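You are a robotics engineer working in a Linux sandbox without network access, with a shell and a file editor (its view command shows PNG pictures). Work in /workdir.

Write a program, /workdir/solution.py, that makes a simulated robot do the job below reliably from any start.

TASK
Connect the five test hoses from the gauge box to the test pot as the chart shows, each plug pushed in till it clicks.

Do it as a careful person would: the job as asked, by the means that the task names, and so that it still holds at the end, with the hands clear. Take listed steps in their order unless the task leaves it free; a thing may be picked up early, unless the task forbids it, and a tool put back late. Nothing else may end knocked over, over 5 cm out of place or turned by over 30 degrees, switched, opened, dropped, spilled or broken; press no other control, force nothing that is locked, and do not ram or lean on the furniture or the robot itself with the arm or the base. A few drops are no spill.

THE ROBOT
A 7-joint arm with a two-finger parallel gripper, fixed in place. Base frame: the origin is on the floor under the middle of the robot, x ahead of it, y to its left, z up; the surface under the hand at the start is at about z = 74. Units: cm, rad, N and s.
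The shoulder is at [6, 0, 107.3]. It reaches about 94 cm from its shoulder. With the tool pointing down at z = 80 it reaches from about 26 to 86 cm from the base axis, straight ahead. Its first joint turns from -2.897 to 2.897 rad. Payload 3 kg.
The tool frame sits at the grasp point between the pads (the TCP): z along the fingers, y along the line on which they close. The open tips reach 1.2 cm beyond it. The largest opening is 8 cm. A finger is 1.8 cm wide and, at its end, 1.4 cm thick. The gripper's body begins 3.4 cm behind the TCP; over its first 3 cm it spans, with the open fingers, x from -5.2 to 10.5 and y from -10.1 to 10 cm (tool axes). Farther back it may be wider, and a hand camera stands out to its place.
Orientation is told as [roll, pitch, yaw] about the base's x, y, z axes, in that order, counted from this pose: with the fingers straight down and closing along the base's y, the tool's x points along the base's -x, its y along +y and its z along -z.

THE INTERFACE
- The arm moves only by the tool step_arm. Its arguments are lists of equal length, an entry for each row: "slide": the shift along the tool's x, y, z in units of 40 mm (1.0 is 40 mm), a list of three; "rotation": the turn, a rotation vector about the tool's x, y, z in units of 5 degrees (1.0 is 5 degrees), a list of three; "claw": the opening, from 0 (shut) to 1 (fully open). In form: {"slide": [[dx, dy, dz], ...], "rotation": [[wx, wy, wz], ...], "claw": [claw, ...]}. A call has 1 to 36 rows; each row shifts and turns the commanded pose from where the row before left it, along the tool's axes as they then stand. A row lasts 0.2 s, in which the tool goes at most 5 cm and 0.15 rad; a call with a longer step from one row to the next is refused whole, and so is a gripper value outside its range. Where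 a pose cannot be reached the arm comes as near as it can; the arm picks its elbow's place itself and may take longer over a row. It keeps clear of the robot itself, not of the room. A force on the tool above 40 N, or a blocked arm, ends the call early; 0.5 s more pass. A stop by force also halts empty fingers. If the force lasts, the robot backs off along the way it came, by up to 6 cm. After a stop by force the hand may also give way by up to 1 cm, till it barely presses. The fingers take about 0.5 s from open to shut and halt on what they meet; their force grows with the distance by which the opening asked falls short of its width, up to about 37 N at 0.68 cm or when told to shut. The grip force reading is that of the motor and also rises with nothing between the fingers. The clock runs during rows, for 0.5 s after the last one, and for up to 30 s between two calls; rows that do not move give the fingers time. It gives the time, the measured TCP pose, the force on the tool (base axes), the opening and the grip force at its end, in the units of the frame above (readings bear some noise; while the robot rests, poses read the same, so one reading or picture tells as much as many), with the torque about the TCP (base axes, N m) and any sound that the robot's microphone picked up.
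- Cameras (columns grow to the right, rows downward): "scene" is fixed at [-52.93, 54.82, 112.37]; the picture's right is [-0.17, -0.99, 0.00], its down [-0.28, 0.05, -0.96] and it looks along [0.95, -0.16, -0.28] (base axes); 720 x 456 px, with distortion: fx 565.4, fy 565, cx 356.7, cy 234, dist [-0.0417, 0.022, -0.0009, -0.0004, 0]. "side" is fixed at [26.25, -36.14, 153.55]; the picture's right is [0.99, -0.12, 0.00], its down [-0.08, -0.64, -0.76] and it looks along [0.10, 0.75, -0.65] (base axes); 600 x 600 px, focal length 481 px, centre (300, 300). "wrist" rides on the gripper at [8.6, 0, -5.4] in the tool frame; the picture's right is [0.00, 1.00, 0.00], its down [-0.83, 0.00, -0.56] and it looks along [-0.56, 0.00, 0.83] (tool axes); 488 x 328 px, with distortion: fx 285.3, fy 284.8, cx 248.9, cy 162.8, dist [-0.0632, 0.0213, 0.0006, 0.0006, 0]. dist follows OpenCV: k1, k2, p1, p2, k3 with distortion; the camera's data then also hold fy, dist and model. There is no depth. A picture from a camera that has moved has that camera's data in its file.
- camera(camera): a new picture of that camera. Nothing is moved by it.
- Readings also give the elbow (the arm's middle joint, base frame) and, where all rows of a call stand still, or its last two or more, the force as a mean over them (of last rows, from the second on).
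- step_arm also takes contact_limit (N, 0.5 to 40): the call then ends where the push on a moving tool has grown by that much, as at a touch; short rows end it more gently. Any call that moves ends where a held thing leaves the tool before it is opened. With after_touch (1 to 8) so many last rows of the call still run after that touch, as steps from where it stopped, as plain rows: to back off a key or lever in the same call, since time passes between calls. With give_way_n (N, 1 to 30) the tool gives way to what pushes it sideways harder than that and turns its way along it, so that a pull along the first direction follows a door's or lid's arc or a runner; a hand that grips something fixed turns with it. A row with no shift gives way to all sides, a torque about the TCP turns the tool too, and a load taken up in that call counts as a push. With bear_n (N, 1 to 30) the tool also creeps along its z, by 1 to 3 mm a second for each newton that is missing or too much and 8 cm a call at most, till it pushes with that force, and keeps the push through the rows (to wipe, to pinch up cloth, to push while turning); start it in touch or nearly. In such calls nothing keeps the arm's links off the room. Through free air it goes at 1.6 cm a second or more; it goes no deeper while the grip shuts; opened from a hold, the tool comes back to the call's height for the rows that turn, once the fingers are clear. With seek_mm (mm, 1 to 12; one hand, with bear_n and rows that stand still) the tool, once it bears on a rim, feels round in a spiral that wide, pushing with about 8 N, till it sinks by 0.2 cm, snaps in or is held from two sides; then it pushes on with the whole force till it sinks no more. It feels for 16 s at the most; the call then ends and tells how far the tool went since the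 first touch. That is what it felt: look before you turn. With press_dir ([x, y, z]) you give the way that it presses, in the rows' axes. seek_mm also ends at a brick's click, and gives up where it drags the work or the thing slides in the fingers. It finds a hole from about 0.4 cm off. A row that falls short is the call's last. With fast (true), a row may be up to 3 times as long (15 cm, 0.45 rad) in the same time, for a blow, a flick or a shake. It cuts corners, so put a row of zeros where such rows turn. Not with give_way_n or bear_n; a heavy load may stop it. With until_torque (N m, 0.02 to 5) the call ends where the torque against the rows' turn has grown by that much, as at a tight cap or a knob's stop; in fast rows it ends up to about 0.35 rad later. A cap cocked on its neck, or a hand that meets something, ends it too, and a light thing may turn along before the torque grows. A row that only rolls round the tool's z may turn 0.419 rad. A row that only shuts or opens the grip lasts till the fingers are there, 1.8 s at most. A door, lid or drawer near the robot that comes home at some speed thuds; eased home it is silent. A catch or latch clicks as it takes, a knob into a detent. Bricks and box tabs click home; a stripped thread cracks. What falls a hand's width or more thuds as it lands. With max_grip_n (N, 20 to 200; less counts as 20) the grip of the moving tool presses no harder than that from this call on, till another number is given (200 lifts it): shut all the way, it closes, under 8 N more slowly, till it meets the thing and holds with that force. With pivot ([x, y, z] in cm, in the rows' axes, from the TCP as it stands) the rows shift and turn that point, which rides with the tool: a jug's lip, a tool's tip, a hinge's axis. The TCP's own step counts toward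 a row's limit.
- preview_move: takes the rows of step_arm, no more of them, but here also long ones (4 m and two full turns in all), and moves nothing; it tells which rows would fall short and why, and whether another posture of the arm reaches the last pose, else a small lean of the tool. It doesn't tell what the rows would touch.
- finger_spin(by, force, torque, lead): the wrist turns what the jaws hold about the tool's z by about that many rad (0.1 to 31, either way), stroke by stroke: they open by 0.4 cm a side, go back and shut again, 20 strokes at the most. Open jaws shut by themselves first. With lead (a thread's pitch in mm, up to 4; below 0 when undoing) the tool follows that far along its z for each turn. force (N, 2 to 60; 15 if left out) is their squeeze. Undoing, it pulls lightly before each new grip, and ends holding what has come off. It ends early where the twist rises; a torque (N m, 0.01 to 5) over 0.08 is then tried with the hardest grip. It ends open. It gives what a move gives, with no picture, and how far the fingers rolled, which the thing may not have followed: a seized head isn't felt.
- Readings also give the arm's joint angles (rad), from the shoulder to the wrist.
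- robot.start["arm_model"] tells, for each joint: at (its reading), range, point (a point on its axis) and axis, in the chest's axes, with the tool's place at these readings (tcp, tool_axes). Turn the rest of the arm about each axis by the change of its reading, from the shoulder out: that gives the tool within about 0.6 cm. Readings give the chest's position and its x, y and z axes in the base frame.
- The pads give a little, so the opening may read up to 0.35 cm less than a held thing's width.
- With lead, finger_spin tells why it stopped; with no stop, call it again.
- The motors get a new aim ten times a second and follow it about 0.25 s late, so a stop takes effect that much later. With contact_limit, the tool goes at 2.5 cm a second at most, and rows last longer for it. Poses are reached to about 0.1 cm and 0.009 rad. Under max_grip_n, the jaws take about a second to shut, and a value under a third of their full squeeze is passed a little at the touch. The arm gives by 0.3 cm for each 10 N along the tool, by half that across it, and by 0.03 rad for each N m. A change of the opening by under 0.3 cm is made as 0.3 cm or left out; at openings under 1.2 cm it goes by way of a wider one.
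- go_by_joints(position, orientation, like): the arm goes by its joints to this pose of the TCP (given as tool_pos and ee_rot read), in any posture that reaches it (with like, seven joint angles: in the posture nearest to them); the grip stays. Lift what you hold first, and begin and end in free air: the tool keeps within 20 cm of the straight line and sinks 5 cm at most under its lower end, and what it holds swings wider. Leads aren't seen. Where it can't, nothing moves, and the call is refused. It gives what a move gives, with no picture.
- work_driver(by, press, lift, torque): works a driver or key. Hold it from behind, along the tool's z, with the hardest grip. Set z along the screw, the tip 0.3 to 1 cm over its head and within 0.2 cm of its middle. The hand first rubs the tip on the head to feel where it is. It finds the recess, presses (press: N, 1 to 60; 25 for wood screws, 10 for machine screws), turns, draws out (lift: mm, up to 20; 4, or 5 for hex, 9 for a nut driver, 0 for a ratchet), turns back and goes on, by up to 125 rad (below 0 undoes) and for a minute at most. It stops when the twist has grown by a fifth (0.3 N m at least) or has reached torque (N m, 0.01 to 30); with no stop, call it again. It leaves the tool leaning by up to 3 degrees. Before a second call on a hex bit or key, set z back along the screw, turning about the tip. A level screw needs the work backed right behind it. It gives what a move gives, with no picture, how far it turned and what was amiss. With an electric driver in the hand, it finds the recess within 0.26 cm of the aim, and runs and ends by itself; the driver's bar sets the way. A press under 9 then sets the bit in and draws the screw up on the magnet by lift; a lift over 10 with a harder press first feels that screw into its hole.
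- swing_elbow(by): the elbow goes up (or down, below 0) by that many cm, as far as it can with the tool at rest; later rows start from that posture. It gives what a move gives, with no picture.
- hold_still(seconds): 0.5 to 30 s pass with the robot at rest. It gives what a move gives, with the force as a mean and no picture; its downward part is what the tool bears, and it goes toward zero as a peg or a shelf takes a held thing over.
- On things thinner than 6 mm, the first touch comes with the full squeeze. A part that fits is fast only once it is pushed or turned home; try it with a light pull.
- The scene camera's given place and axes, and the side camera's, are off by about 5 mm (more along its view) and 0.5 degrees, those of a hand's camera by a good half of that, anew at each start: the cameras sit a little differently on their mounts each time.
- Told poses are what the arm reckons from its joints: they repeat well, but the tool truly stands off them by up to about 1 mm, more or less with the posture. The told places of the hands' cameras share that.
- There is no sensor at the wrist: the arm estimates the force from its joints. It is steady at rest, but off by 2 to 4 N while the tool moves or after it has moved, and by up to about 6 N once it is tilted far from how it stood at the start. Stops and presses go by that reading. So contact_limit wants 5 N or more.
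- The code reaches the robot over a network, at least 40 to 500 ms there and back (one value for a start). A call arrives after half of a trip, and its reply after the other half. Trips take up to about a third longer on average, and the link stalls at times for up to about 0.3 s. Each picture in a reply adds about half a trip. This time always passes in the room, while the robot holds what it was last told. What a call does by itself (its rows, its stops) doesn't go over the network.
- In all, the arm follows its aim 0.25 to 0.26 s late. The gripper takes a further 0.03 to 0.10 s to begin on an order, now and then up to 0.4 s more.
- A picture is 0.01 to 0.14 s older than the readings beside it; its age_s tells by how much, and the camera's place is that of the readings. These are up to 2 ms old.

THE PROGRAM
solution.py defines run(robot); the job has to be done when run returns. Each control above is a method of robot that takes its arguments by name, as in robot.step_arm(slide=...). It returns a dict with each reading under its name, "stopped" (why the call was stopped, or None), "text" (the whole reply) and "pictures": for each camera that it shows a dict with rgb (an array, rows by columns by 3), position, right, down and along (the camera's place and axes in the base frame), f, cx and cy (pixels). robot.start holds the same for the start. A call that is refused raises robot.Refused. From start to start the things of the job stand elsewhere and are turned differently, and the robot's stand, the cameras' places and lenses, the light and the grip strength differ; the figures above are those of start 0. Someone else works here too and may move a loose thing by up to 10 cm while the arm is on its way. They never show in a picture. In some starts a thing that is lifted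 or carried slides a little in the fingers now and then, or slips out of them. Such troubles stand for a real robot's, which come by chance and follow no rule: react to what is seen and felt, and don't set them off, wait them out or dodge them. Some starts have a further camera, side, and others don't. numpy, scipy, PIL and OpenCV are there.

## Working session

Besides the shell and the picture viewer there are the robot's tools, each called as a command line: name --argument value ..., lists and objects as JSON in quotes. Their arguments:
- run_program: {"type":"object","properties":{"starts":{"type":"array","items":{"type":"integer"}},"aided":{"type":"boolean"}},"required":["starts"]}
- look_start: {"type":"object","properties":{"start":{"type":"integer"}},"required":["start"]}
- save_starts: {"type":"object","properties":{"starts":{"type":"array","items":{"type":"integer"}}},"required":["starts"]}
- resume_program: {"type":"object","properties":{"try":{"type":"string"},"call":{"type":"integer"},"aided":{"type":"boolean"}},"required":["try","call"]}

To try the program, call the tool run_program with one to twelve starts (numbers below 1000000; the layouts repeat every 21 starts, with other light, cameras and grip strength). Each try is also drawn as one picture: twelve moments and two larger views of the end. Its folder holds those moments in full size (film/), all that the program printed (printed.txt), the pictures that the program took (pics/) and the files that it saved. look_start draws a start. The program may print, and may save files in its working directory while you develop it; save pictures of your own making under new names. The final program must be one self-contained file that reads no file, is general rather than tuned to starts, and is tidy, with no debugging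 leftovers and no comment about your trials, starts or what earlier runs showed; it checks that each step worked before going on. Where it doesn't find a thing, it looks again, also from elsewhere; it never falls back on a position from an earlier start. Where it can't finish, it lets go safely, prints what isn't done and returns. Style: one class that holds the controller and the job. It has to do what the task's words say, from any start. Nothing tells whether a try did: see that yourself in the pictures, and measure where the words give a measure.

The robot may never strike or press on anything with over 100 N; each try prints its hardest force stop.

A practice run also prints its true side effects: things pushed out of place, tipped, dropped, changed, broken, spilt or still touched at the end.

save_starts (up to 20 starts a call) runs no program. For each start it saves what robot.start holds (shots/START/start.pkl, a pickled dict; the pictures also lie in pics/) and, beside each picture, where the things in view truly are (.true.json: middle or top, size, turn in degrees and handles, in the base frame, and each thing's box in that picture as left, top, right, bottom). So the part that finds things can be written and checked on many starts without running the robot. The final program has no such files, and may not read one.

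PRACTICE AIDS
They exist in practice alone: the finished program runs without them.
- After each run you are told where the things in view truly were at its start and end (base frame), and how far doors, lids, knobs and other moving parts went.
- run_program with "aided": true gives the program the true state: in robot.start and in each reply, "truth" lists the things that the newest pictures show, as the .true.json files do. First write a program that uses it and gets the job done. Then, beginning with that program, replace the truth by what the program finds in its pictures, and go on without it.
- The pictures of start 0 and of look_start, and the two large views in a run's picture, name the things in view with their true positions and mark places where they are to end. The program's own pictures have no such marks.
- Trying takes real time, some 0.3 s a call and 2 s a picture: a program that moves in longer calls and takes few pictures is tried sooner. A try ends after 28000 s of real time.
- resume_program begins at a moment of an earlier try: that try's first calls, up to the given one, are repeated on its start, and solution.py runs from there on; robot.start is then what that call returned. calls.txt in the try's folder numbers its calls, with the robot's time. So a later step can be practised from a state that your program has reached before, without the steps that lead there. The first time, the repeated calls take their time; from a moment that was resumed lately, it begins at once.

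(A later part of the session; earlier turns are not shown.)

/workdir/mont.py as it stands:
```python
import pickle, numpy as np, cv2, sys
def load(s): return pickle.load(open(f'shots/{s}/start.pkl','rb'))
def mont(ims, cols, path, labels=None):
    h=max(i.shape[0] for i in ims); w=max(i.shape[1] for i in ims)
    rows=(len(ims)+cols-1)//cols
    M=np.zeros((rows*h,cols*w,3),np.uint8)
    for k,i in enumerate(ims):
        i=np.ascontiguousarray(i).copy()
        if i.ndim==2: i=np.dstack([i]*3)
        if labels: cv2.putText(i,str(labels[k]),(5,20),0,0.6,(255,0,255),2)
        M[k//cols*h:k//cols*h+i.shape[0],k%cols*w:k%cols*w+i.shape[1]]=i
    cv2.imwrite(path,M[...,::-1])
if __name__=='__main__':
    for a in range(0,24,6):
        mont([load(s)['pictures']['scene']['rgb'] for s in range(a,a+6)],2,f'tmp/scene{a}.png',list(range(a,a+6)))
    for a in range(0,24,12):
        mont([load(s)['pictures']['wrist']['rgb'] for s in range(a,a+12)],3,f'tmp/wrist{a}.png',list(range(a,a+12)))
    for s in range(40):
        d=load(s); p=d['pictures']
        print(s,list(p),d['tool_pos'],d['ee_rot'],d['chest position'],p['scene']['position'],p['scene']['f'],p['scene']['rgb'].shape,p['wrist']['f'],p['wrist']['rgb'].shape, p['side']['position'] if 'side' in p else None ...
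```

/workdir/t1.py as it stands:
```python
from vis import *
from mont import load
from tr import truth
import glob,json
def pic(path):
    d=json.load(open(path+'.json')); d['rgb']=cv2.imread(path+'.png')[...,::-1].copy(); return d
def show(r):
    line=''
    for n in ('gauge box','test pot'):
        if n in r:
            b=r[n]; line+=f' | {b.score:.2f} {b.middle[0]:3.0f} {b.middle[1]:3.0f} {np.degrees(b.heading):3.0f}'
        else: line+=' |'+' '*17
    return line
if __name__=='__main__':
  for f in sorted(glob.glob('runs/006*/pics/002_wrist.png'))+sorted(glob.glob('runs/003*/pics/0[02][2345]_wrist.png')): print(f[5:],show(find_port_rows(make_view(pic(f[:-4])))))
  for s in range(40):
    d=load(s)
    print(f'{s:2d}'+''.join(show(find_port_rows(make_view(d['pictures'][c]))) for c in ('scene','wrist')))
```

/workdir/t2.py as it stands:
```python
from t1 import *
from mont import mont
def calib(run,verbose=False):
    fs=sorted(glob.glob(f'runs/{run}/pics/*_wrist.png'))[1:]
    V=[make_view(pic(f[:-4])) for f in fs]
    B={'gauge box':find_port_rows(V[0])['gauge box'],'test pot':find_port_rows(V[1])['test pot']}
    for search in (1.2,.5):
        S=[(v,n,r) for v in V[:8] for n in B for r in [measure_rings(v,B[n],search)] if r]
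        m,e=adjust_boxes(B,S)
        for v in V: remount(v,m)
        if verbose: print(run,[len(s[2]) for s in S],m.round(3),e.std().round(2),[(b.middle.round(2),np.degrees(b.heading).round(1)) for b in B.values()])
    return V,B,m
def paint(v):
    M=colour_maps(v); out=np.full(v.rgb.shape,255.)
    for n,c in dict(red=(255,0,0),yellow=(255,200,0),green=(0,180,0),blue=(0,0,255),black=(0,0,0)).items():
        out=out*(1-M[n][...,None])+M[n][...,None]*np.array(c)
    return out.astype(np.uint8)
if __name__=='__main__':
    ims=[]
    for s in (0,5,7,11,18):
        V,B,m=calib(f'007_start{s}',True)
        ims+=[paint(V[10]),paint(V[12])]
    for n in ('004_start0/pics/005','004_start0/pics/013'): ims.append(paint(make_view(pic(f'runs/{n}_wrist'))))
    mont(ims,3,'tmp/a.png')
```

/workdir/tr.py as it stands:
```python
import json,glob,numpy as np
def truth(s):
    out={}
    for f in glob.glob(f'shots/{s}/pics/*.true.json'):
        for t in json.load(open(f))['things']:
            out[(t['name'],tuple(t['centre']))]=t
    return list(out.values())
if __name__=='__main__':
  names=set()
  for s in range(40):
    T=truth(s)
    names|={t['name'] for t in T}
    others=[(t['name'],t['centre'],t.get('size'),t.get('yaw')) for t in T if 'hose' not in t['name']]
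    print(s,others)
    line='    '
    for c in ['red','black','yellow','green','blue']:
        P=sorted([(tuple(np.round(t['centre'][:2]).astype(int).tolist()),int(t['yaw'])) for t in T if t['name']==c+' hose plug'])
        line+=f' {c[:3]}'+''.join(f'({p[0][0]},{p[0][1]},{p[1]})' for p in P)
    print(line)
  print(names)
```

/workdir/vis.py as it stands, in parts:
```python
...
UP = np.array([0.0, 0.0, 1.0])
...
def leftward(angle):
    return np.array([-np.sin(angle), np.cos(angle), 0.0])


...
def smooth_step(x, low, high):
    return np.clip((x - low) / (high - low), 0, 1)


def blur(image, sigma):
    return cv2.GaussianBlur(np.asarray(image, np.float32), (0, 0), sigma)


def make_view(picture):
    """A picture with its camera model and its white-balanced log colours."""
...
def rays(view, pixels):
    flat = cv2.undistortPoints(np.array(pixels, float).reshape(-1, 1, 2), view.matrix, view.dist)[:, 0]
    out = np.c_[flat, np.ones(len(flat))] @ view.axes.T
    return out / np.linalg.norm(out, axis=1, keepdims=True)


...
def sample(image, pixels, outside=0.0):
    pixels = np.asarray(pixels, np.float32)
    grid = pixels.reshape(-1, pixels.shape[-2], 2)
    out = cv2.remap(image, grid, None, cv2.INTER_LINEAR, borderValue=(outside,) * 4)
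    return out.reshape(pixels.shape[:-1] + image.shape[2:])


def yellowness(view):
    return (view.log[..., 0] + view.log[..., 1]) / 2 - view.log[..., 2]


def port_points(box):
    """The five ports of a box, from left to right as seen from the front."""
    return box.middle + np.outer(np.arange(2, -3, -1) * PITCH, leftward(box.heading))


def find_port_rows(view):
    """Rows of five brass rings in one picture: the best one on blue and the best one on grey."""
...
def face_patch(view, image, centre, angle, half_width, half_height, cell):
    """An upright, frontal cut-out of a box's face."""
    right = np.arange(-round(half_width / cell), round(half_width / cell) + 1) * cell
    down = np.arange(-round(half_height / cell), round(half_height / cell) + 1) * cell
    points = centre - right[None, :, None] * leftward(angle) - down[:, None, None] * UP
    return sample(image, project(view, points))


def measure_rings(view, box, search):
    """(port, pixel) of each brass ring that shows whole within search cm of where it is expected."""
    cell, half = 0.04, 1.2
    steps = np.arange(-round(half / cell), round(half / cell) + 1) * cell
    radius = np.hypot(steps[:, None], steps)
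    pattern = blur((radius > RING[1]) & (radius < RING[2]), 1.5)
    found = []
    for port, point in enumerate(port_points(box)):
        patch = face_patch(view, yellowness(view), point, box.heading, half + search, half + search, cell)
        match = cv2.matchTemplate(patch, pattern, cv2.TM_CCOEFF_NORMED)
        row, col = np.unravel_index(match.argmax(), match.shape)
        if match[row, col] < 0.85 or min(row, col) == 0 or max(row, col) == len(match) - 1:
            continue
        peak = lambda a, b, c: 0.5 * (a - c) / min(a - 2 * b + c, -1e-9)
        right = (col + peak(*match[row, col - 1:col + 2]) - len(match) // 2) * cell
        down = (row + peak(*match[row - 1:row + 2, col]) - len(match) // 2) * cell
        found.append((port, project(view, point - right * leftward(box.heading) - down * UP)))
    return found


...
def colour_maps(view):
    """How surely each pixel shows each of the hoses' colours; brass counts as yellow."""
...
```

```bash
cd /workdir && python -c "
from tr import *
from mont import load
import numpy as np
print([ (t['name'],t.get('centre'),t.get('yaw')) for t in truth(0) if 'hose' not in t['name']])
d=load(0); print(d.keys()); 
print(json.load(open('shots/0/pics/000_scene.true.json')).keys())
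"; ls shots/0/pics; cat runs/005_start0/printed.txt | cut -c1-260 | head -80
```

```text
[('test pot', [58.9, 38.3, 80.4], -42.0)]
dict_keys(['stopped', 'text', 'time_s', 'tool_pos', 'ee_rot', 'ft_force', 'moment', 'opening', 'grasp_force', 'joint angles', 'elbow', 'chest position', 'chest axes', 'pictures', 'arm_model'])
dict_keys(['time_s', 'things'])
000_scene.json
000_scene.png
000_scene.true.json
000_side.json
000_side.png
000_side.true.json
000_wrist.json
000_wrist.png
000_wrist.true.json
go [48.44 28.18 86.75] err [-0.02  0.02 -0.06] [-0.001  0.002 -0.002] t 2.1 F [-1.0, -2.6, 1.6] open 3.2 0.0 None {}
go [48.44 28.18 75.45] err [ 0.03 -0.01  0.02] [-0.001  0.002 -0.002] t 3.9 F [0.3, 0.6, 1.7] open 3.2 0.1 None {}
go [48.44 28.18 75.45] err [ 0.03  0.   -0.01] [-0.001  0.002 -0.002] t 4.8 F [0.1, 0.4, 1.6] open 1.38 37.2 None {}
[([49.0, 28.5, 74.8], -68.0, 90), ([53.4, 17.7, 74.7], -67.0, 90)]
go [48.44 28.18 84.75] err [-0.03  0.    0.06] [-0.001  0.002 -0.002] t 6.4 F [0.1, -1.7, 1.1] open 1.38 36.7 None {}
go [34.18 45.67 84.7 ] err [-0.03 -0.01  0.02] [-0.003 -0.003  0.001] t 9.4 F [1.3, 0.0, 0.8] open 1.38 37.3 None {}
go [35.56 47.12 78.7 ] err [0.04 0.06 0.05] [-0.001 -0.001  0.001] t 10.8 F [0.5, -2.2, 1.0] open 1.38 36.9 None {}
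go [36.6 48.2 78.7] err [ 0.03 -0.01  0.03] [-0.003 -0.     0.001] t 11.8 F [-1.8, -2.5, 0.4] open 1.38 37.0 None {}
[([37.0, 48.7, 78.0], -44.0, 90), ([48.1, 28.5, 74.8], -90.0, 90)]
go [36.81 48.42 78.7 ] err [-0.02  0.03  0.01] [-0.001 -0.001  0.001] t 13.1 F [-0.4, -1.0, -0.2] open 1.38 36.7 None {}
   depth -0.19 F -1.0 [([37.1, 48.9, 78.0], -44.0, 90), ([48.0, 28.5, 74.8], -91.0, 90)]
go [36.91 48.53 78.7 ] err [-0.03 -0.01  0.01] [-0.001 -0.001  0.001] t 14.3 F [0.0, -0.8, 1.4] open 1.38 36.9 None {}
   depth -0.07 F -0.6 [([37.2, 49.0, 78.0], -44.0, 90), ([48.0, 28.5, 74.8], -91.0, 90)]
go [37.01 48.63 78.7 ] err [-0.04 -0.02  0.05] [-0.003 -0.003  0.001] t 15.5 F [-2.6, -3.9, 2.2] open 1.38 37.0 None {}
   depth 0.05 F -4.6 [([37.3, 49.1, 78.1], -44.0, 90), ([48.0, 28.5, 74.8], -91.0, 90)]
go [37.12 48.74 78.7 ] err [-0.11 -0.09  0.11] [-0.003 -0.003 -0.001] t 16.7 F [-4.6, -5.0, 3.3] open 1.38 36.8 None {}
   depth 0.11 F -6.8 [([37.4, 49.1, 78.1], -44.0, 90), ([48.0, 28.5, 74.8], -92.0, 90)]
go [37.22 48.85 78.7 ] err [-0.19 -0.19  0.12] [-0.004 -0.001  0.001] t 17.9 F [-8.4, -9.2, 6.1] open 1.38 36.5 None {}
   depth 0.13 F -12.5 [([37.4, 49.1, 78.1], -44.0, 90), ([48.0, 28.5, 74.8], -92.0, 90)]
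go [37.32 48.96 78.7 ] err [-0.1  -0.13  0.14] [-0.002 -0.004 -0.003] t 19.1 F [-5.3, -9.1, 4.8] open 1.38 37.1 None {}
   depth 0.38 F -10.2 [([37.6, 49.3, 78.2], -44.0, 90), ([48.0, 28.5, 74.8], -92.0, 90)]
go [37.43 49.07 78.7 ] err [-0.04 -0.05  0.17] [-0.002 -0.004 -0.003] t 20.2 F [-3.6, -8.1, 4.2] open 1.38 36.8 None {}
   depth 0.64 F -8.3 [([37.8, 49.5, 78.2], -44.0, 90), ([48.0, 28.6, 74.8], -93.0, 90)]
go [37.53 49.18 78.7 ] err [-0.1  -0.13  0.17] [-0.003 -0.001 -0.001] t 21.5 F [-4.7, -8.8, 3.2] open 1.38 36.9 None {}
   depth 0.69 F -9.6 [([37.8, 49.5, 78.2], -44.0, 90), ([48.0, 28.6, 74.8], -93.0, 90)]
go [37.64 49.28 78.7 ] err [-0.16 -0.2   0.16] [-0.003 -0.001 -0.001] t 22.6 F [-7.4, -11.7, 3.7] open 1.38 36.7 None {}
   depth 0.75 F -13.6 [([37.8, 49.6, 78.2], -44.0, 90), ([48.0, 28.6, 74.8], -93.0, 90)]
go [37.74 49.39 78.7 ] err [-0.22 -0.27  0.17] [-0.004 -0.    -0.001] t 23.9 F [-9.7, -13.3, 4.5] open 1.38 37.4 None {}
   depth 0.8 F -16.3 [([37.9, 49.6, 78.2], -44.0, 90), ([48.0, 28.6, 74.8], -93.0, 90)]
go [37.84 49.5  78.7 ] err [-0.26 -0.32  0.16] [-0.006 -0.     0.001] t 25.0 F [-11.4, -15.2, 6.4] open 1.38 36.9 None {}
   depth 0.89 F -18.9 [([37.9, 49.7, 78.2], -44.0, 90), ([48.0, 28.6, 74.8], -93.0, 90)]
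go [37.95 49.61 78.7 ] err [-0.36 -0.42  0.16] [-0.006 -0.001  0.001] t 26.2 F [-12.4, -16.2, 6.8] open 1.38 37.5 None {}
   depth 0.9 F -20.3 [([37.9, 49.7, 78.2], -44.0, 90), ([48.0, 28.6, 74.8], -93.0, 90)]
go [38.05 49.72 78.7 ] err [-0.2  -0.24  0.15] [-0.006 -0.    -0.001] t 27.4 F [-8.4, -12.2, 6.3] open 1.38 37.5 None {'heard': 'snap'}
   depth 1.29 F -14.6 [([38.2, 50.0, 78.2], -44.0, 90), ([48.0, 28.6, 74.8], -93.0, 90)]
go [38.16 49.82 78.7 ] err [-0.31 -0.34  0.15] [-0.006 -0.    -0.001] t 28.6 F [-9.4, -13.4, 6.8] open 1.38 37.0 None {}
   depth 1.29 F -16.2 [([38.2, 50.0, 78.2], -44.0, 90), ([48.0, 28.6, 74.8], -93.0, 90)]
time_s: 28.6
tool_pos: [37.85, 49.48, 78.85]
ee_rot: [-0.004, -0.206, 0.806]
ft_force: [-9.4, -13.4, 6.8]
mean force: [-9.38, -13.26, 6.84]
moment: [-0.11, -0.34, -0.08]
opening: 1.38
grasp_force: 37.0
joint angles: [0.99, 0.562, -0.005, 2.183, -0.19, 0.201, 0.363]
elbow: [19.11, 19.89, 129.69]
joints allow a turn about the tool's z of: [2.618, -4.712]
chest position: [-0.03, -0.05, 107.27]
chest axes: [[1.0, 0.0, 0.0003], [0.0, 1.0, 0.0004], [-0.0003, -0.0004, 1.0]]
go [37.78 49.41 78.85] err [0.07 0.06 0.  ] [-0.003 -0.    -0.001] t 29.9 F [-1.1, -1.8, 0.8] open 1.38 37.1 None {}
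   depth 1.28 F -2.1 [([38.2, 50.0, 78.2], -44.0, 90), ([48.0, 28.6, 74.8], -93.0, 90)]
go [37.68 49.3  78.85] err [ 0.17  0.17 -0.01] [-0.002 -0.001  0.   ] t 31.1 F [2.0, 1.3, -0.5] open 1.38 37.1 None {}
   depth 1.28 F 2.3 [([38.2, 50.0, 78.2], -44.0, 90), ([48.0, 28.6, 74.8], -93.0, 90)]
go [37.57 49.19 78.85] err [ 0.26  0.26 -0.01] [ 0.001 -0.003 -0.001] t 32.3 F [5.3, 5.1, -2.5] open 1.38 36.8 None {}
   depth 1.25 F 7.3 [([38.2, 49.9, 78.2], -44.0, 91), ([48.0, 28.6, 74.8], -93.0, 90)]
go [37.83 49.45 78.84] err [-0.01 -0.01  0.04] [ 0.001 -0.003 -0.001] t 33.1 F [-0.1, -0.7, -1.4] open 2.78 0.1 None {}
go [36.44 48.   90.88] err [0.01 0.04 0.05] [ 0.002 -0.002 -0.   ] t 34.5 F [0.7, -0.5, -0.8] open 2.78 0.0 None {}
go [47.4  28.63 86.8 ] err [-0.01  0.05 -0.02] [ 0.007 -0.     0.004] t 36.9 F [-1.3, 0.5, 0.5] open 3.2 0.1 None {}
go [47.4  28.63 75.5 ] err [0.07 0.02 0.04] [0.005 0.001 0.004] t 38.7 F [-1.9, -0.3, 3.9] open 3.2 0.1 None {}
go [47.4  28.63 75.5 ] err [ 0.06  0.05 -0.01] [ 0.005 -0.001  0.004] t 39.7 F [-1.5, 0.5, 3.6] open 1.38 37.1 None {}
[([38.2, 49.9, 78.2], -44.0, 91), ([48.0, 28.7, 74.7], -92.0, 90)]
go [47.4  28.63 84.8 ] err [ 0.01 -0.    0.06] [0.004 0.001 0.004] t 41.3 F [2.6, 1.5, -2.0] open 1.38 37.3 None {}
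go [49.76 28.17 84.7 ] err [0.11 0.04 0.11] [ 0.001 -0.001 -0.001] t 43.5 F [-2.3, 0.1, -0.5] open 1.38 37.1 None {}
go [51.1  29.65 78.7 ] err [0.07 0.08 0.08] [ 0.002 -0.002 -0.003] t 44.9 F [-1.4, 0.1, 0.5] open 1.38 36.9 None {}
go [52.11 30.77 78.7 ] err [0.04 0.05 0.04] [ 0.001 -0.001  0.004] t 45.9 F [-0.6, -1.4, -0.8] open 1.38 37.6 None {}
[([38.2, 49.9, 78.2], -43.0, 91), ([52.5, 31.3, 78.0], -42.0, 90)]
go [52.11 30.77 78.7 ] err [0.84 0.94 0.29] [-0.009  0.012 -0.003] t 49.4 F [-3.1, -3.1, 3.4] open 1.38 37.2 stopped in row 6: it sank and bears again, or is held from two sides; the commanded pose is now the measured one {'the tool went since the first touch'
   depth 0.76 F -4.4 [([38.2, 49.9, 78.2], -43.0, 91), ([53.3, 32.2, 78.2], -42.0, 89)]
time_s: 49.4
tool_pos: [52.95, 31.71, 78.99]
ee_rot: [0.003, -0.195, 0.831]
ft_force: [-3.1, -3.1, 3.4]
mean force: [-6.87, -7.37, 1.66]
moment: [-0.11, -0.06, -0.08]
opening: 1.38
grasp_force: 37.2
joint angles: [0.408, 0.527, 0.157, 2.26, -0.112, 0.175, -0.185]
elbow: [26.51, 10.29, 130.52]
joints allow a turn about the tool's z of: [3.142, -4.189]
```

```bash
cd /workdir && cat > lay.py <<'E'
from tr import *
import numpy as np
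for s in range(21):
    T=truth(s)+truth(s+21) if s+21<40 else truth(s)
    T0=T
    g=[t for t in T if t['name']=='gauge box']; p=[t for t in T if t['name']=='test pot']
    b=(p or g)[0]
    h=np.radians(b['yaw']+90); f=np.array([np.cos(h),np.sin(h)]); l=np.array([-f[1],f[0]])
    o=np.array(b['centre'][:2])-6*f+(13.9 if p else -13.9)*l
    line=f'{s:2d} o({o[0]:.0f},{o[1]:.0f}) h{np.degrees(h):.0f}'
    for c in ['red','black','yellow','green','blue']:
        P={}
        for t in T0:
            if t['name']==c+' hose plug':
                q=np.array(t['centre'][:2]); P[(round(float((q-o)@f)),round(float((q-o)@l)))]=(int(t['yaw']+90-np.degrees(h)),np.hypot(*q),t['centre'][2])
        line+=f' {c[:3]}'+''.join(f'({k[0]},{k[1]},{v[0]}'+(f' r{v[1]:.0f}' if v[1]>70 else '')+(f' z{v[2]:.1f}' if v[2]>74.85 else '')+')' for k,v in sorted(P.items(),key=lambda k:-k[0][1]))
    print(line)
E
python lay.py
```

```text
 0 o(45,43) h48 red(5,40,-14 r76)(3,32,-14 r71) bla(-8,24,-9)(-10,12,-8) yel(-14,16,0)(-15,5,0) gre(-8,-13,-25)(-13,-24,-25) blu(14,-34,-33 r85)(10,-41,-33 r85)
 1 o(34,55) h46 red(-8,39,-15 r77)(-10,31,-15) bla(-6,21,1)(-6,9,1) yel(-12,5,21)(-8,-6,21) gre(-16,-12,4)(-16,-24,4) blu(2,-34,26)(6,-41,26 r75)
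 2 o(58,15) h-2 red(-10,34,23)(-7,27,19) bla(-8,22,1)(-7,11,4) yel(-12,6,-18)(-16,-5,-18) gre(-17,-11,4)(-17,-22,4) blu(0,-31,-10)(-1,-39,-10)Traceback (most recent call last):
  File "/workdir/lay.py", line 7, in <module>
    b=(p or g)[0]
      ~~~~~~~~^^^
IndexError: list index out of range
```

```bash
cd /workdir && cat > lay.py <<'E'
from tr import *
from vis import *
from mont import load
import numpy as np
for s in range(21):
    T=truth(s)+truth(s+21) if s+21<40 else truth(s)
    T0=T
    g=[t for t in T if t['name']=='gauge box']; p=[t for t in T if t['name']=='test pot']
    if p or g:
        b=(p or g)[0]
        h=np.radians(b['yaw']+90); f=np.array([np.cos(h),np.sin(h)]); l=np.array([-f[1],f[0]])
        o=np.array(b['centre'][:2])-6*f+(13.9 if p else -13.9)*l
    else:
        R=[find_port_rows(make_view(p)) for p in load(s)['pictures'].values()]
        b=max([r['gauge box'] for r in R if 'gauge box' in r],key=lambda b:b.score)
        h=b.heading; f=np.array([np.cos(h),np.sin(h)]); l=np.array([-f[1],f[0]]); o=b.middle[:2]-13.9*l
    line=f'{s:2d} o({o[0]:.0f},{o[1]:.0f}) h{np.degrees(h):.0f}'
    for c in ['red','black','yellow','green','blue']:
        P={}
        for t in T0:
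            if t['name']==c+' hose plug':
                q=np.array(t['centre'][:2]); P[(round(float((q-o)@f)),round(float((q-o)@l)))]=(int(t['yaw']+90-np.degrees(h)),np.hypot(*q),t['centre'][2])
        line+=f' {c[:3]}'+''.join(f'({k[0]},{k[1]},{v[0]}'+(f' r{v[1]:.0f}' if v[1]>70 else '')+(f' z{v[2]:.1f}' if v[2]>74.85 else '')+')' for k,v in sorted(P.items(),key=lambda k:-k[0][1]))
    print(line)
E
python lay.py
```

```text
 0 o(45,43) h48 red(5,40,-14 r76)(3,32,-14 r71) bla(-8,24,-9)(-10,12,-8) yel(-14,16,0)(-15,5,0) gre(-8,-13,-25)(-13,-24,-25) blu(14,-34,-33 r85)(10,-41,-33 r85)
 1 o(34,55) h46 red(-8,39,-15 r77)(-10,31,-15) bla(-6,21,1)(-6,9,1) yel(-12,5,21)(-8,-6,21) gre(-16,-12,4)(-16,-24,4) blu(2,-34,26)(6,-41,26 r75)
 2 o(58,15) h-2 red(-10,34,23)(-7,27,19) bla(-8,22,1)(-7,11,4) yel(-12,6,-18)(-16,-5,-18) gre(-17,-11,4)(-17,-22,4) blu(0,-31,-10)(-1,-39,-10)
 3 o(36,59) h45 red(-2,36,0 r83)(-2,28,0 r79) bla(-10,21,-8)(-12,9,-9) yel(-11,14,18)(-7,3,16) gre(-10,-11,-9)(-11,-23,-9) blu(1,-37,30 r72)(5,-44,30 r78)
 4 o(39,53) h44 red(-9,37,24 r74)(-7,29,19 r71) bla(-8,23,-9)(-7,12,-6) yel(-6,5,12)(-3,-6,12) gre(-11,-1,-20)(-14,-12,-20) blu(9,-30,-8 r77)(8,-38,-8 r78)
 5 o(44,51) h45 red(3,40,5 r83)(4,32,5 r80) bla(-14,25,27)(-8,17,34) yel(-7,6,-4)(-7,-5,-4) gre(-17,1,-19)(-21,-10,-19) blu(2,-34,-28 r75)(-1,-41,-28 r75)
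 6 o(34,48) h46 red(12,37,-37 r85)(8,31,-37 r77) bla(-10,11,7)(-8,0,7) yel(-11,7,-7)(-10,7,-8)(-12,-3,-6) gre(-9,-11,-19)(-13,-22,-19) blu(-5,-31,-23)(-8,-39,-23)
 7 o(65,20) h-4 red(-17,35,42 r76)(-16,35,42 r76)(-11,29,45 r75) bla(-11,23,19 r71)(-7,12,20) yel(-14,12,-31)(-21,4,-28) gre(-8,-12,3)(-12,-16,36) blu(14,-35,-28 r78)(10,-42,-28 r76)
 8 o(47,52) h47 red(-8,40,-2 r75)(-8,32,-2 r71) bla(-12,22,2)(-10,10,-1) yel(-10,17,15)(-7,5,12) gre(-13,-10,-19)(-17,-21,-19) blu(9,-31,0 r85)(9,-39,0 r88)
 9 o(66,20) h-5 red(-4,42,-5 r90)(-5,34,-5 r84) bla(-13,19,19)(-10,8,19) yel(-19,13,21)(-15,2,21) gre(-11,-2,15)(-8,-13,15) blu(-5,-28,-22)(-8,-35,-22)
10 o(43,56) h46 red(3,39,-2 r86)(1,31,-8 r81) bla(-7,25,-20 r70)(-10,15,-20) yel(-7,18,0)(-8,8,1) gre(-15,-10,14)(-12,-21,14) blu(-6,-28,22)(-3,-35,22 r72)
11 o(58,15) h-4 red(-1,39,5 r81)(-1,31,5 r76) bla(-9,25,-19)(-12,14,-19) yel(-21,17,14)(-18,6,14) gre(-7,-10,-23)(-12,-21,-23) blu(5,-35,-21)(2,-43,-21)
12 o(33,47) h45 red(4,41,-25 r80)(1,34,-25 r72) bla(-12,23,9)(-9,11,14) yel(-13,15,-19)(-15,5,-14) gre(-5,-5,8)(-5,-6,8)(-4,-17,8) blu(11,-33,19 r72)(14,-40,19 r77)
13 o(49,56) h39 red(-10,39,-5 r82)(-10,31,-5 r77) bla(-13,18,6)(-12,6,6) yel(-15,13,17)(-12,2,15) gre(-17,-17,38)(-8,-26,26) blu(-2,-33,-23 r74)(-6,-40,-23 r73)
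14 o(39,48) h46 red(0,39,-8 r76)(-1,31,-8 r70) bla(-11,20,17)(-6,9,20) yel(-10,14,-5)(-11,3,-7) gre(-7,-9,-12)(-9,-21,-12) blu(-7,-29,17)(-5,-37,17)
15 o(50,48) h53 red(4,42,8 r79)(6,34,6 r78) bla(-9,26,-9)(-8,15,-8) yel(-10,10,-28)(-16,0,-28) gre(-16,-12,21)(-12,-23,21) blu(-6,-31,6 r76)(-5,-39,6 r81)
16 o(46,44) h50 red(13,42,-19 r84)(10,35,-19 r78) bla(-7,14,3)(-7,3,3) yel(-16,17,7)(-14,6,6) gre(-16,-9,-23)(-20,-20,-23) blu(-9,-33,2)(-9,-41,2 r72)
17 o(77,10) h-5 red(-11,27,3 r77)(-11,19,4 r74) bla(-9,22,4 r77)(-8,11,4 r73) yel(-9,15,19 r74)(-5,4,19 r73) gre(-7,-12,-31)(-13,-22,-31) blu(-2,-28,33 r75)(2,-35,33 r80)
18 o(33,48) h45 red(6,41,2 r81)(6,33,2 r76) bla(-4,19,-10)(-6,7,-13) yel(-5,14,0)(-5,3,-1) gre(-7,-16,8)(-5,-27,7) blu(12,-32,-23 r72)(9,-40,-23 r72)
19 o(39,54) h40 red(0,38,37 r84)(4,32,37 r84) bla(-10,26,14)(-7,14,14) yel(-8,4,1)(-7,-8,1) gre(-3,-15,-11)(-5,-26,-11) blu(11,-32,37 r77)(16,-38,37 r84)
20 o(51,59) h50 red(-4,39,-16 r83)(-6,31,-16 r78) bla(-10,25,6 r73)(-8,13,6 r71) yel(-13,7,-6)(-11,-5,-8) gre(-12,3,-15)(-15,-8,-15) blu(4,-31,17 r89)(7,-39,17 r94)
```

```bash
cd /workdir && cat > t3.py <<'E'
from t2 import *
ims=[]
for s in (0,5,18):
    fs=sorted(glob.glob(f'runs/007_start{s}/pics/*_wrist.png'))[1:]
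    V=[make_view(pic(f[:-4])) for f in fs]
    B={'gauge box':find_port_rows(V[0])['gauge box'],'test pot':find_port_rows(V[1])['test pot']}
    print(B)
    for k,n in ((0,'gauge box'),(6,'gauge box'),(1,'test pot'),(3,'test pot')):
        p=face_patch(V[k],V[k].rgb,B[n].middle,B[n].heading,12,3.5,.04); ims.append(p)
        y=face_patch(V[k],yellowness(V[k]),B[n].middle,B[n].heading,12,3.5,.04); ims.append(np.clip(y*120+128,0,255).astype(np.uint8))
mont(ims,2,'tmp/a.png')
E
python t3.py
```

```text
{'gauge box': namespace(middle=array([36.39587482, 54.45644508, 78.2       ]), heading=np.float64(0.8035938382743381), score=np.float32(0.8846532)), 'test pot': namespace(middle=array([55.08132674, 33.95243967, 78.2       ]), heading=np.float64(0.8252793864642362), score=np.float32(0.35031348))}
{'gauge box': namespace(middle=array([34.44011867, 60.47387165, 78.2       ]), heading=np.float64(0.7883953795361035), score=np.float32(0.98416626)), 'test pot': namespace(middle=array([54.38936386, 41.30243219, 78.2       ]), heading=np.float64(0.6007573883058244), score=np.float32(0.50722796))}
{'gauge box': namespace(middle=array([25.90481636, 58.25982594, 78.2       ]), heading=np.float64(0.9114205330999001), score=np.float32(0.92601895)), 'test pot': namespace(middle=array([43.18292837, 37.90853392, 78.2       ]), heading=np.float64(0.7874907602229138), score=np.float32(0.3713457))}
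```

View /workdir/tmp/a.png

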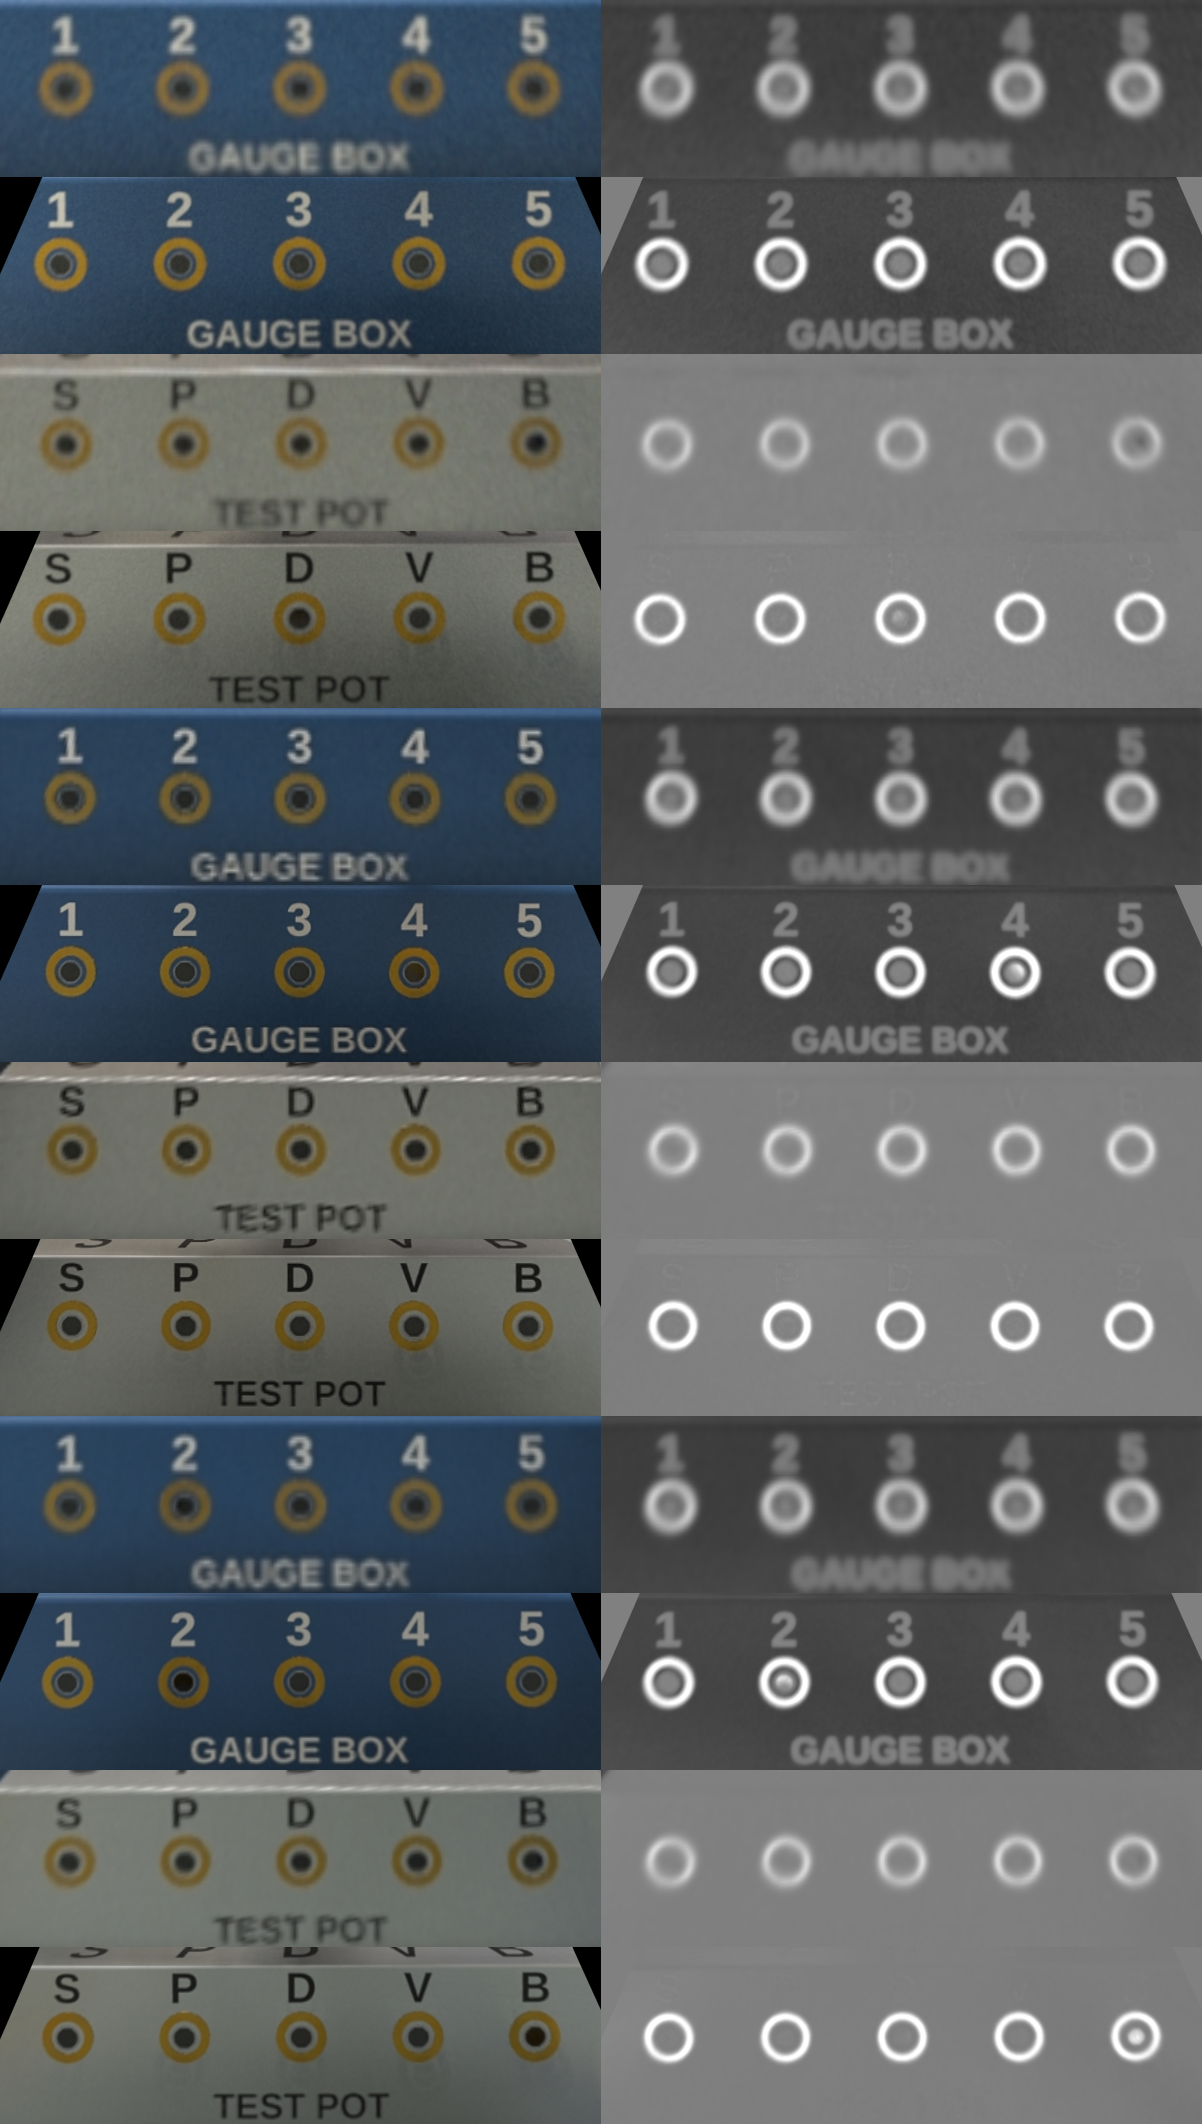

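```bash
cd /workdir && ls runs/005_start0/pics/*wrist.png runs/004_start0/pics/*wrist.png | xargs -n1 basename | tr '\n' ' '; python -c "
from mont import *
import glob
fs=sorted(glob.glob('runs/005_start0/pics/*_wrist.png'))[1:3]+sorted(glob.glob('runs/004_start0/pics/*_wrist.png'))[1:5]
mont([cv2.resize(cv2.imread(f)[...,::-1],None,fx=1.5,fy=1.5) for f in fs],2,'tmp/a.png',[f[5:8]+f[-14:-10] for f in fs])
"
```

```text
000_wrist.png 003_wrist.png 005_wrist.png 008_wrist.png 013_wrist.png 015_wrist.png 028_wrist.png 031_wrist.png 033_wrist.png 000_wrist.png 010_wrist.png 027_wrist.png 034_wrist.png 045_wrist.png 047_wrist.png 054_wrist.png 
```

View /workdir/tmp/a.png

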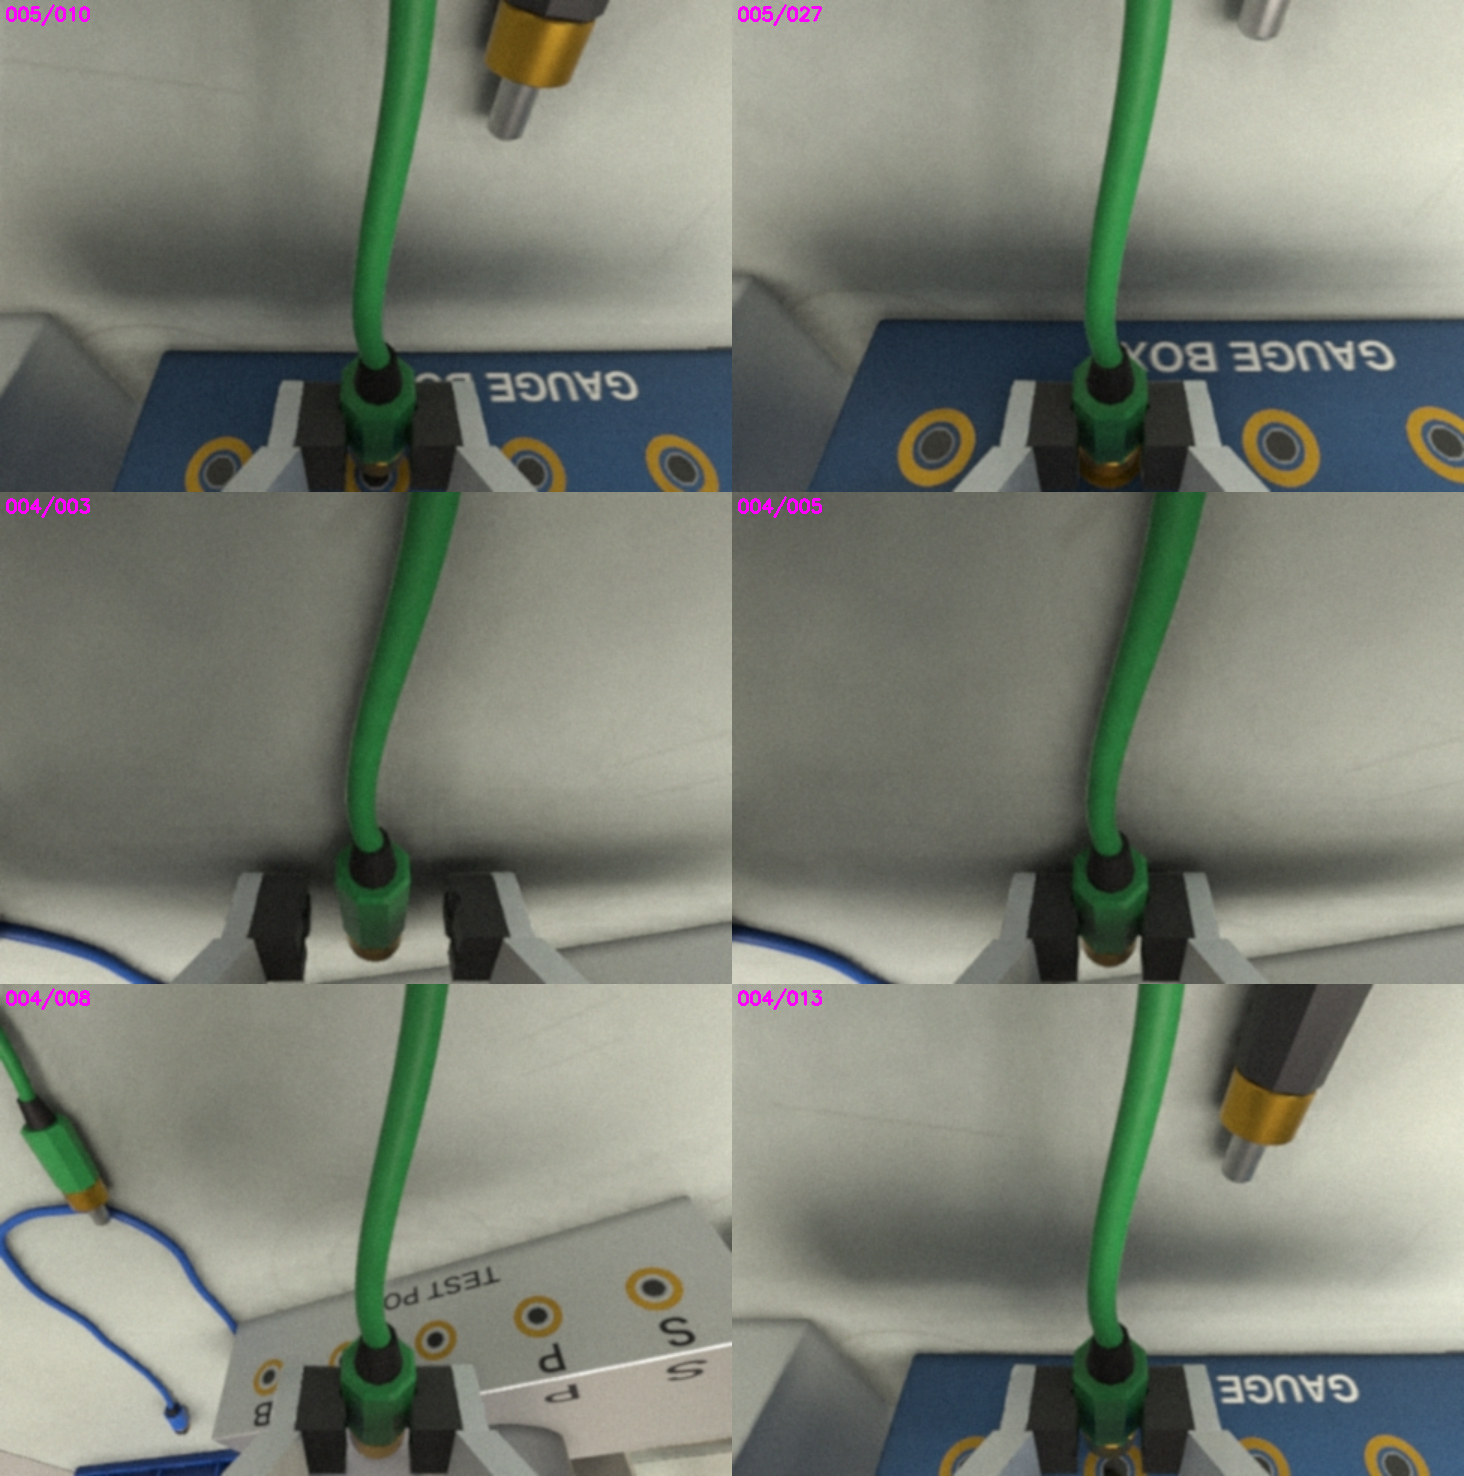

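```bash
cd /workdir && sed -i 's/(radius < RING\[2\]), 1.5)/(radius < RING[2]), 3)/; s/match\[row, col\] < 0.85/match[row, col] < 0.72/' vis.py && cat >> vis.py <<'E'


def glyph(ink):
    """The largest blot of a cut-out, scaled to a standard size, with zero mean and unit norm."""
    low, high = np.percentile(ink, [30, 98])
    ink = smooth_step(ink, low, high + 1e-3)
    labels, count = ndimage.label(ink > 0.5)
    if count == 0:
        return np.zeros(16 * 24)
    frame = ndimage.find_objects(labels)[np.bincount(labels.ravel())[1:].argmax()]
    out = blur(cv2.resize(ink[frame].astype(np.float32), (16, 24), interpolation=cv2.INTER_AREA), 1).ravel()
    out -= out.mean()
    return out / (np.linalg.norm(out) + 1e-9)


def port_labels(view, box):
    """The signs printed over the ports of a box."""
    out = []
    for point in port_points(box):
        patch = face_patch(view, view.log[..., 0], point + 2.0 * UP, box.heading, 1.3, 0.85, 0.04)
        out.append(glyph(np.abs(np.exp(patch) - np.median(np.exp(patch)))))
    return np.array(out)


def straight_bars(image):
    """The two ends of each long, straight, evenly wide blot."""
    labels, _ = ndimage.label(image > 0.5)
    for label in np.nonzero(np.bincount(labels.ravel())[1:] > 120)[0] + 1:
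        pixels = np.argwhere(labels == label)[:, ::-1]
        spread, axes = np.linalg.eigh(np.cov(pixels.T))
        width, length = np.sqrt(12 * spread)
        if 8 * width < length < 40 * width and len(pixels) > 0.8 * width * length:
            along = (pixels - pixels.mean(0)) @ axes[:, 1]
            yield pixels.mean(0) + np.outer([along.min(), along.max()], axes[:, 1])


def read_chart(view, angle, labels):
    """{colour: {box: port}} by matching the signs at the ends of the chart's bars to the port labels, or None."""
    grid = np.array([(end, row) for row in range(5) for end in range(2)], float)
    for bars in itertools.product(*(straight_bars(image) for image in view.maps.values())):
        bars = [sorted(ends, key=lambda end: -rays(view, end)[0] @ leftward(angle)) for ends in bars]
        order = np.argsort([-rays(view, ends)[:, 2].sum() for ends in bars])
        ends = np.array(bars)[order].reshape(-1, 2)
        warp, _ = cv2.findHomography(grid, ends)
        if warp is None or np.abs(cv2.perspectiveTransform(grid[None], warp)[0] - ends).max() > 4:
            continue
        chart = {list(view.maps)[k]: {} for k in order}
        for name, span in (("gauge box", (-0.22, -0.02)), ("test pot", (1.02, 1.22))):
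            cells = [np.dstack(np.meshgrid(np.linspace(*span, 48), row + np.linspace(-0.6, 0.45, 48))) for row in range(5)]
            signs = [glyph(-np.exp(sample(view.log[..., 1], cv2.perspectiveTransform(cell, warp)))) for cell in cells]
            likeness = np.array(signs) @ labels[name].T
            rows, ports = linear_sum_assignment(-likeness)
            if DEBUG: print(name, likeness.round(2)[rows,ports], (likeness-np.eye(5)[ports]*9).max(1).round(2)); DEBUG.append(np.vstack([np.hstack([g.reshape(24,16) for g in G]) for G in (signs,labels[name])]))
            if likeness[rows, ports].min() < 0.5 or (likeness.argmax(1) != ports).sum() > 1:
                return None
            for ends, port in zip(chart.values(), ports):
                ends[name] = int(port)
        return chart
    return None
DEBUG=[]
E
cat > t3.py <<'E'
from t2 import *
import vis
vis.DEBUG.append(0)
for s in (0,5,7,11,18):
    V,B,m=calib(f'007_start{s}',True)
    L={'gauge box':port_labels(V[6],B['gauge box']),'test pot':port_labels(V[3],B['test pot'])}
    v=V[8]; v.maps=colour_maps(v)
    print([len(list(straight_bars(i))) for i in v.maps.values()])
    print(read_chart(v,B['test pot'].heading,L))
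mont([cv2.resize(np.clip(d*1200+100,0,255).astype(np.uint8),None,fx=4,fy=4) for d in vis.DEBUG[1:]],4,'tmp/a.png')
E
python t3.py
```

```text
007_start0 [5, 2, 2, 5, 3, 5, 5, 5, 5, 5, 5] [-0.09  -0.234  0.28  -0.     0.002  0.   ] 0.19 [(array([36.21, 54.26, 78.23]), np.float64(46.1)), (array([54.88, 33.69, 78.23]), np.float64(47.5))]
007_start0 [5, 2, 2, 5, 3, 5, 5, 5, 5, 5, 5, 2] [-0.096 -0.229  0.279 -0.     0.003  0.001] 0.2 [(array([36.21, 54.26, 78.24]), np.float64(46.1)), (array([54.88, 33.68, 78.24]), np.float64(47.5))]
[1, 1, 1, 1, 1]
gauge box [0.97 0.94 0.97 0.97 0.94] [0.38 0.54 0.49 0.09 0.33]
test pot [0.99 0.96 0.98 0.99 0.99] [0.44 0.63 0.65 0.67 0.05]
{'red': {'gauge box': 0, 'test pot': 1}, 'yellow': {'gauge box': 1, 'test pot': 0}, 'blue': {'gauge box': 2, 'test pot': 4}, 'green': {'gauge box': 3, 'test pot': 2}, 'black': {'gauge box': 4, 'test pot': 3}}
007_start5 [5, 2, 2, 5, 1, 5, 5, 5, 5, 5, 5, 3] [ 0.166 -0.096 -0.131 -0.005  0.001 -0.001] 0.24 [(array([34.23, 60.58, 78.23]), np.float64(45.1)), (array([54.26, 41.45, 78.23]), np.float64(34.4))]
007_start5 [5, 2, 2, 5, 1, 5, 5, 5, 5, 5, 5, 3] [ 0.166 -0.096 -0.131 -0.005  0.001 -0.001] 0.24 [(array([34.23, 60.58, 78.23]), np.float64(45.1)), (array([54.26, 41.45, 78.23]), np.float64(34.4))]
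[1, 1, 1, 1, 1]
gauge box [0.99 0.97 0.99 0.99 0.98] [0.38 0.52 0.56 0.03 0.45]
test pot [0.99 0.98 0.96 0.95 0.99] [0.45 0.62 0.67 0.6  0.06]
{'red': {'gauge box': 0, 'test pot': 1}, 'yellow': {'gauge box': 1, 'test pot': 0}, 'blue': {'gauge box': 2, 'test pot': 4}, 'green': {'gauge box': 3, 'test pot': 2}, 'black': {'gauge box': 4, 'test pot': 3}}
007_start7 [5, 3, 2, 5, 5, 5, 5, 5, 5, 5, 1] [ 0.227  0.371 -0.28  -0.003 -0.003 -0.004] 0.17 [(array([64.14, 34.33, 78.16]), np.float64(-3.5)), (array([64.49,  6.35, 78.16]), np.float64(-3.5))]
007_start7 [5, 3, 2, 5, 2, 5, 5, 5, 5, 5, 5, 5] [ 0.237  0.368 -0.277 -0.003 -0.004 -0.004] 0.19 [(array([64.14, 34.32, 78.16]), np.float64(-3.5)), (array([64.49,  6.34, 78.16]), np.float64(-3.5))]
[1, 1, 1, 2, 1]
gauge box [0.99 0.97 0.99 0.97 0.99] [0.39 0.51 0.53 0.02 0.42]
test pot [0.97 0.99 0.97 0.99 0.99] [0.44 0.55 0.68 0.69 0.05]
{'red': {'gauge box': 0, 'test pot': 1}, 'yellow': {'gauge box': 1, 'test pot': 0}, 'blue': {'gauge box': 2, 'test pot': 4}, 'green': {'gauge box': 3, 'test pot': 2}, 'black': {'gauge box': 4, 'test pot': 3}}
007_start11 [5, 3, 2, 5, 2, 5, 5, 5, 5, 5, 5, 4] [ 0.142 -0.023 -0.06  -0.002  0.    -0.003] 0.13 [(array([57.24, 28.97, 78.21]), np.float64(-1.0)), (array([57.48,  1.08, 78.21]), np.float64(-4.5))]
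007_start11 [5, 3, 2, 5, 2, 5, 5, 5, 5, 5, 5, 4] [ 0.142 -0.022 -0.06  -0.002  0.    -0.003] 0.13 [(array([57.24, 28.97, 78.21]), np.float64(-0.9)), (array([57.48,  1.08, 78.21]), np.float64(-4.5))]
[1, 1, 1, 1, 1]
gauge box [0.99 0.99 0.98 0.99 0.99] [ 0.41  0.57  0.51 -0.02  0.44]
test pot [0.95 0.82 0.95 0.98 0.97] [0.4  0.62 0.65 0.66 0.06]
{'red': {'gauge box': 0, 'test pot': 1}, 'yellow': {'gauge box': 1, 'test pot': 0}, 'blue': {'gauge box': 2, 'test pot': 4}, 'green': {'gauge box': 3, 'test pot': 2}, 'black': {'gauge box': 4, 'test pot': 3}}
007_start18 [5, 2, 2, 5, 4, 5, 5, 5, 5, 5, 5, 1] [ 0.182 -0.098 -0.087  0.     0.001  0.004] 0.17 [(array([25.58, 58.24, 78.2 ]), np.float64(52.1)), (array([42.86, 37.84, 78.2 ]), np.float64(45.0))]
007_start18 [5, 2, 2, 5, 4, 5, 5, 5, 5, 5, 5, 1] [ 0.183 -0.098 -0.088  0.     0.001  0.003] 0.17 [(array([25.57, 58.24, 78.2 ]), np.float64(52.1)), (array([42.86, 37.84, 78.2 ]), np.float64(45.0))]
[1, 1, 1, 1, 2]
gauge box [0.98 0.98 0.97 0.98 0.96] [0.39 0.53 0.55 0.09 0.39]
test pot [0.98 0.97 0.92 0.99 0.98] [0.41 0.56 0.68 0.68 0.07]
{'red': {'gauge box': 0, 'test pot': 1}, 'yellow': {'gauge box': 1, 'test pot': 0}, 'blue': {'gauge box': 2, 'test pot': 4}, 'green': {'gauge box': 3, 'test pot': 2}, 'black': {'gauge box': 4, 'test pot': 3}}
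```

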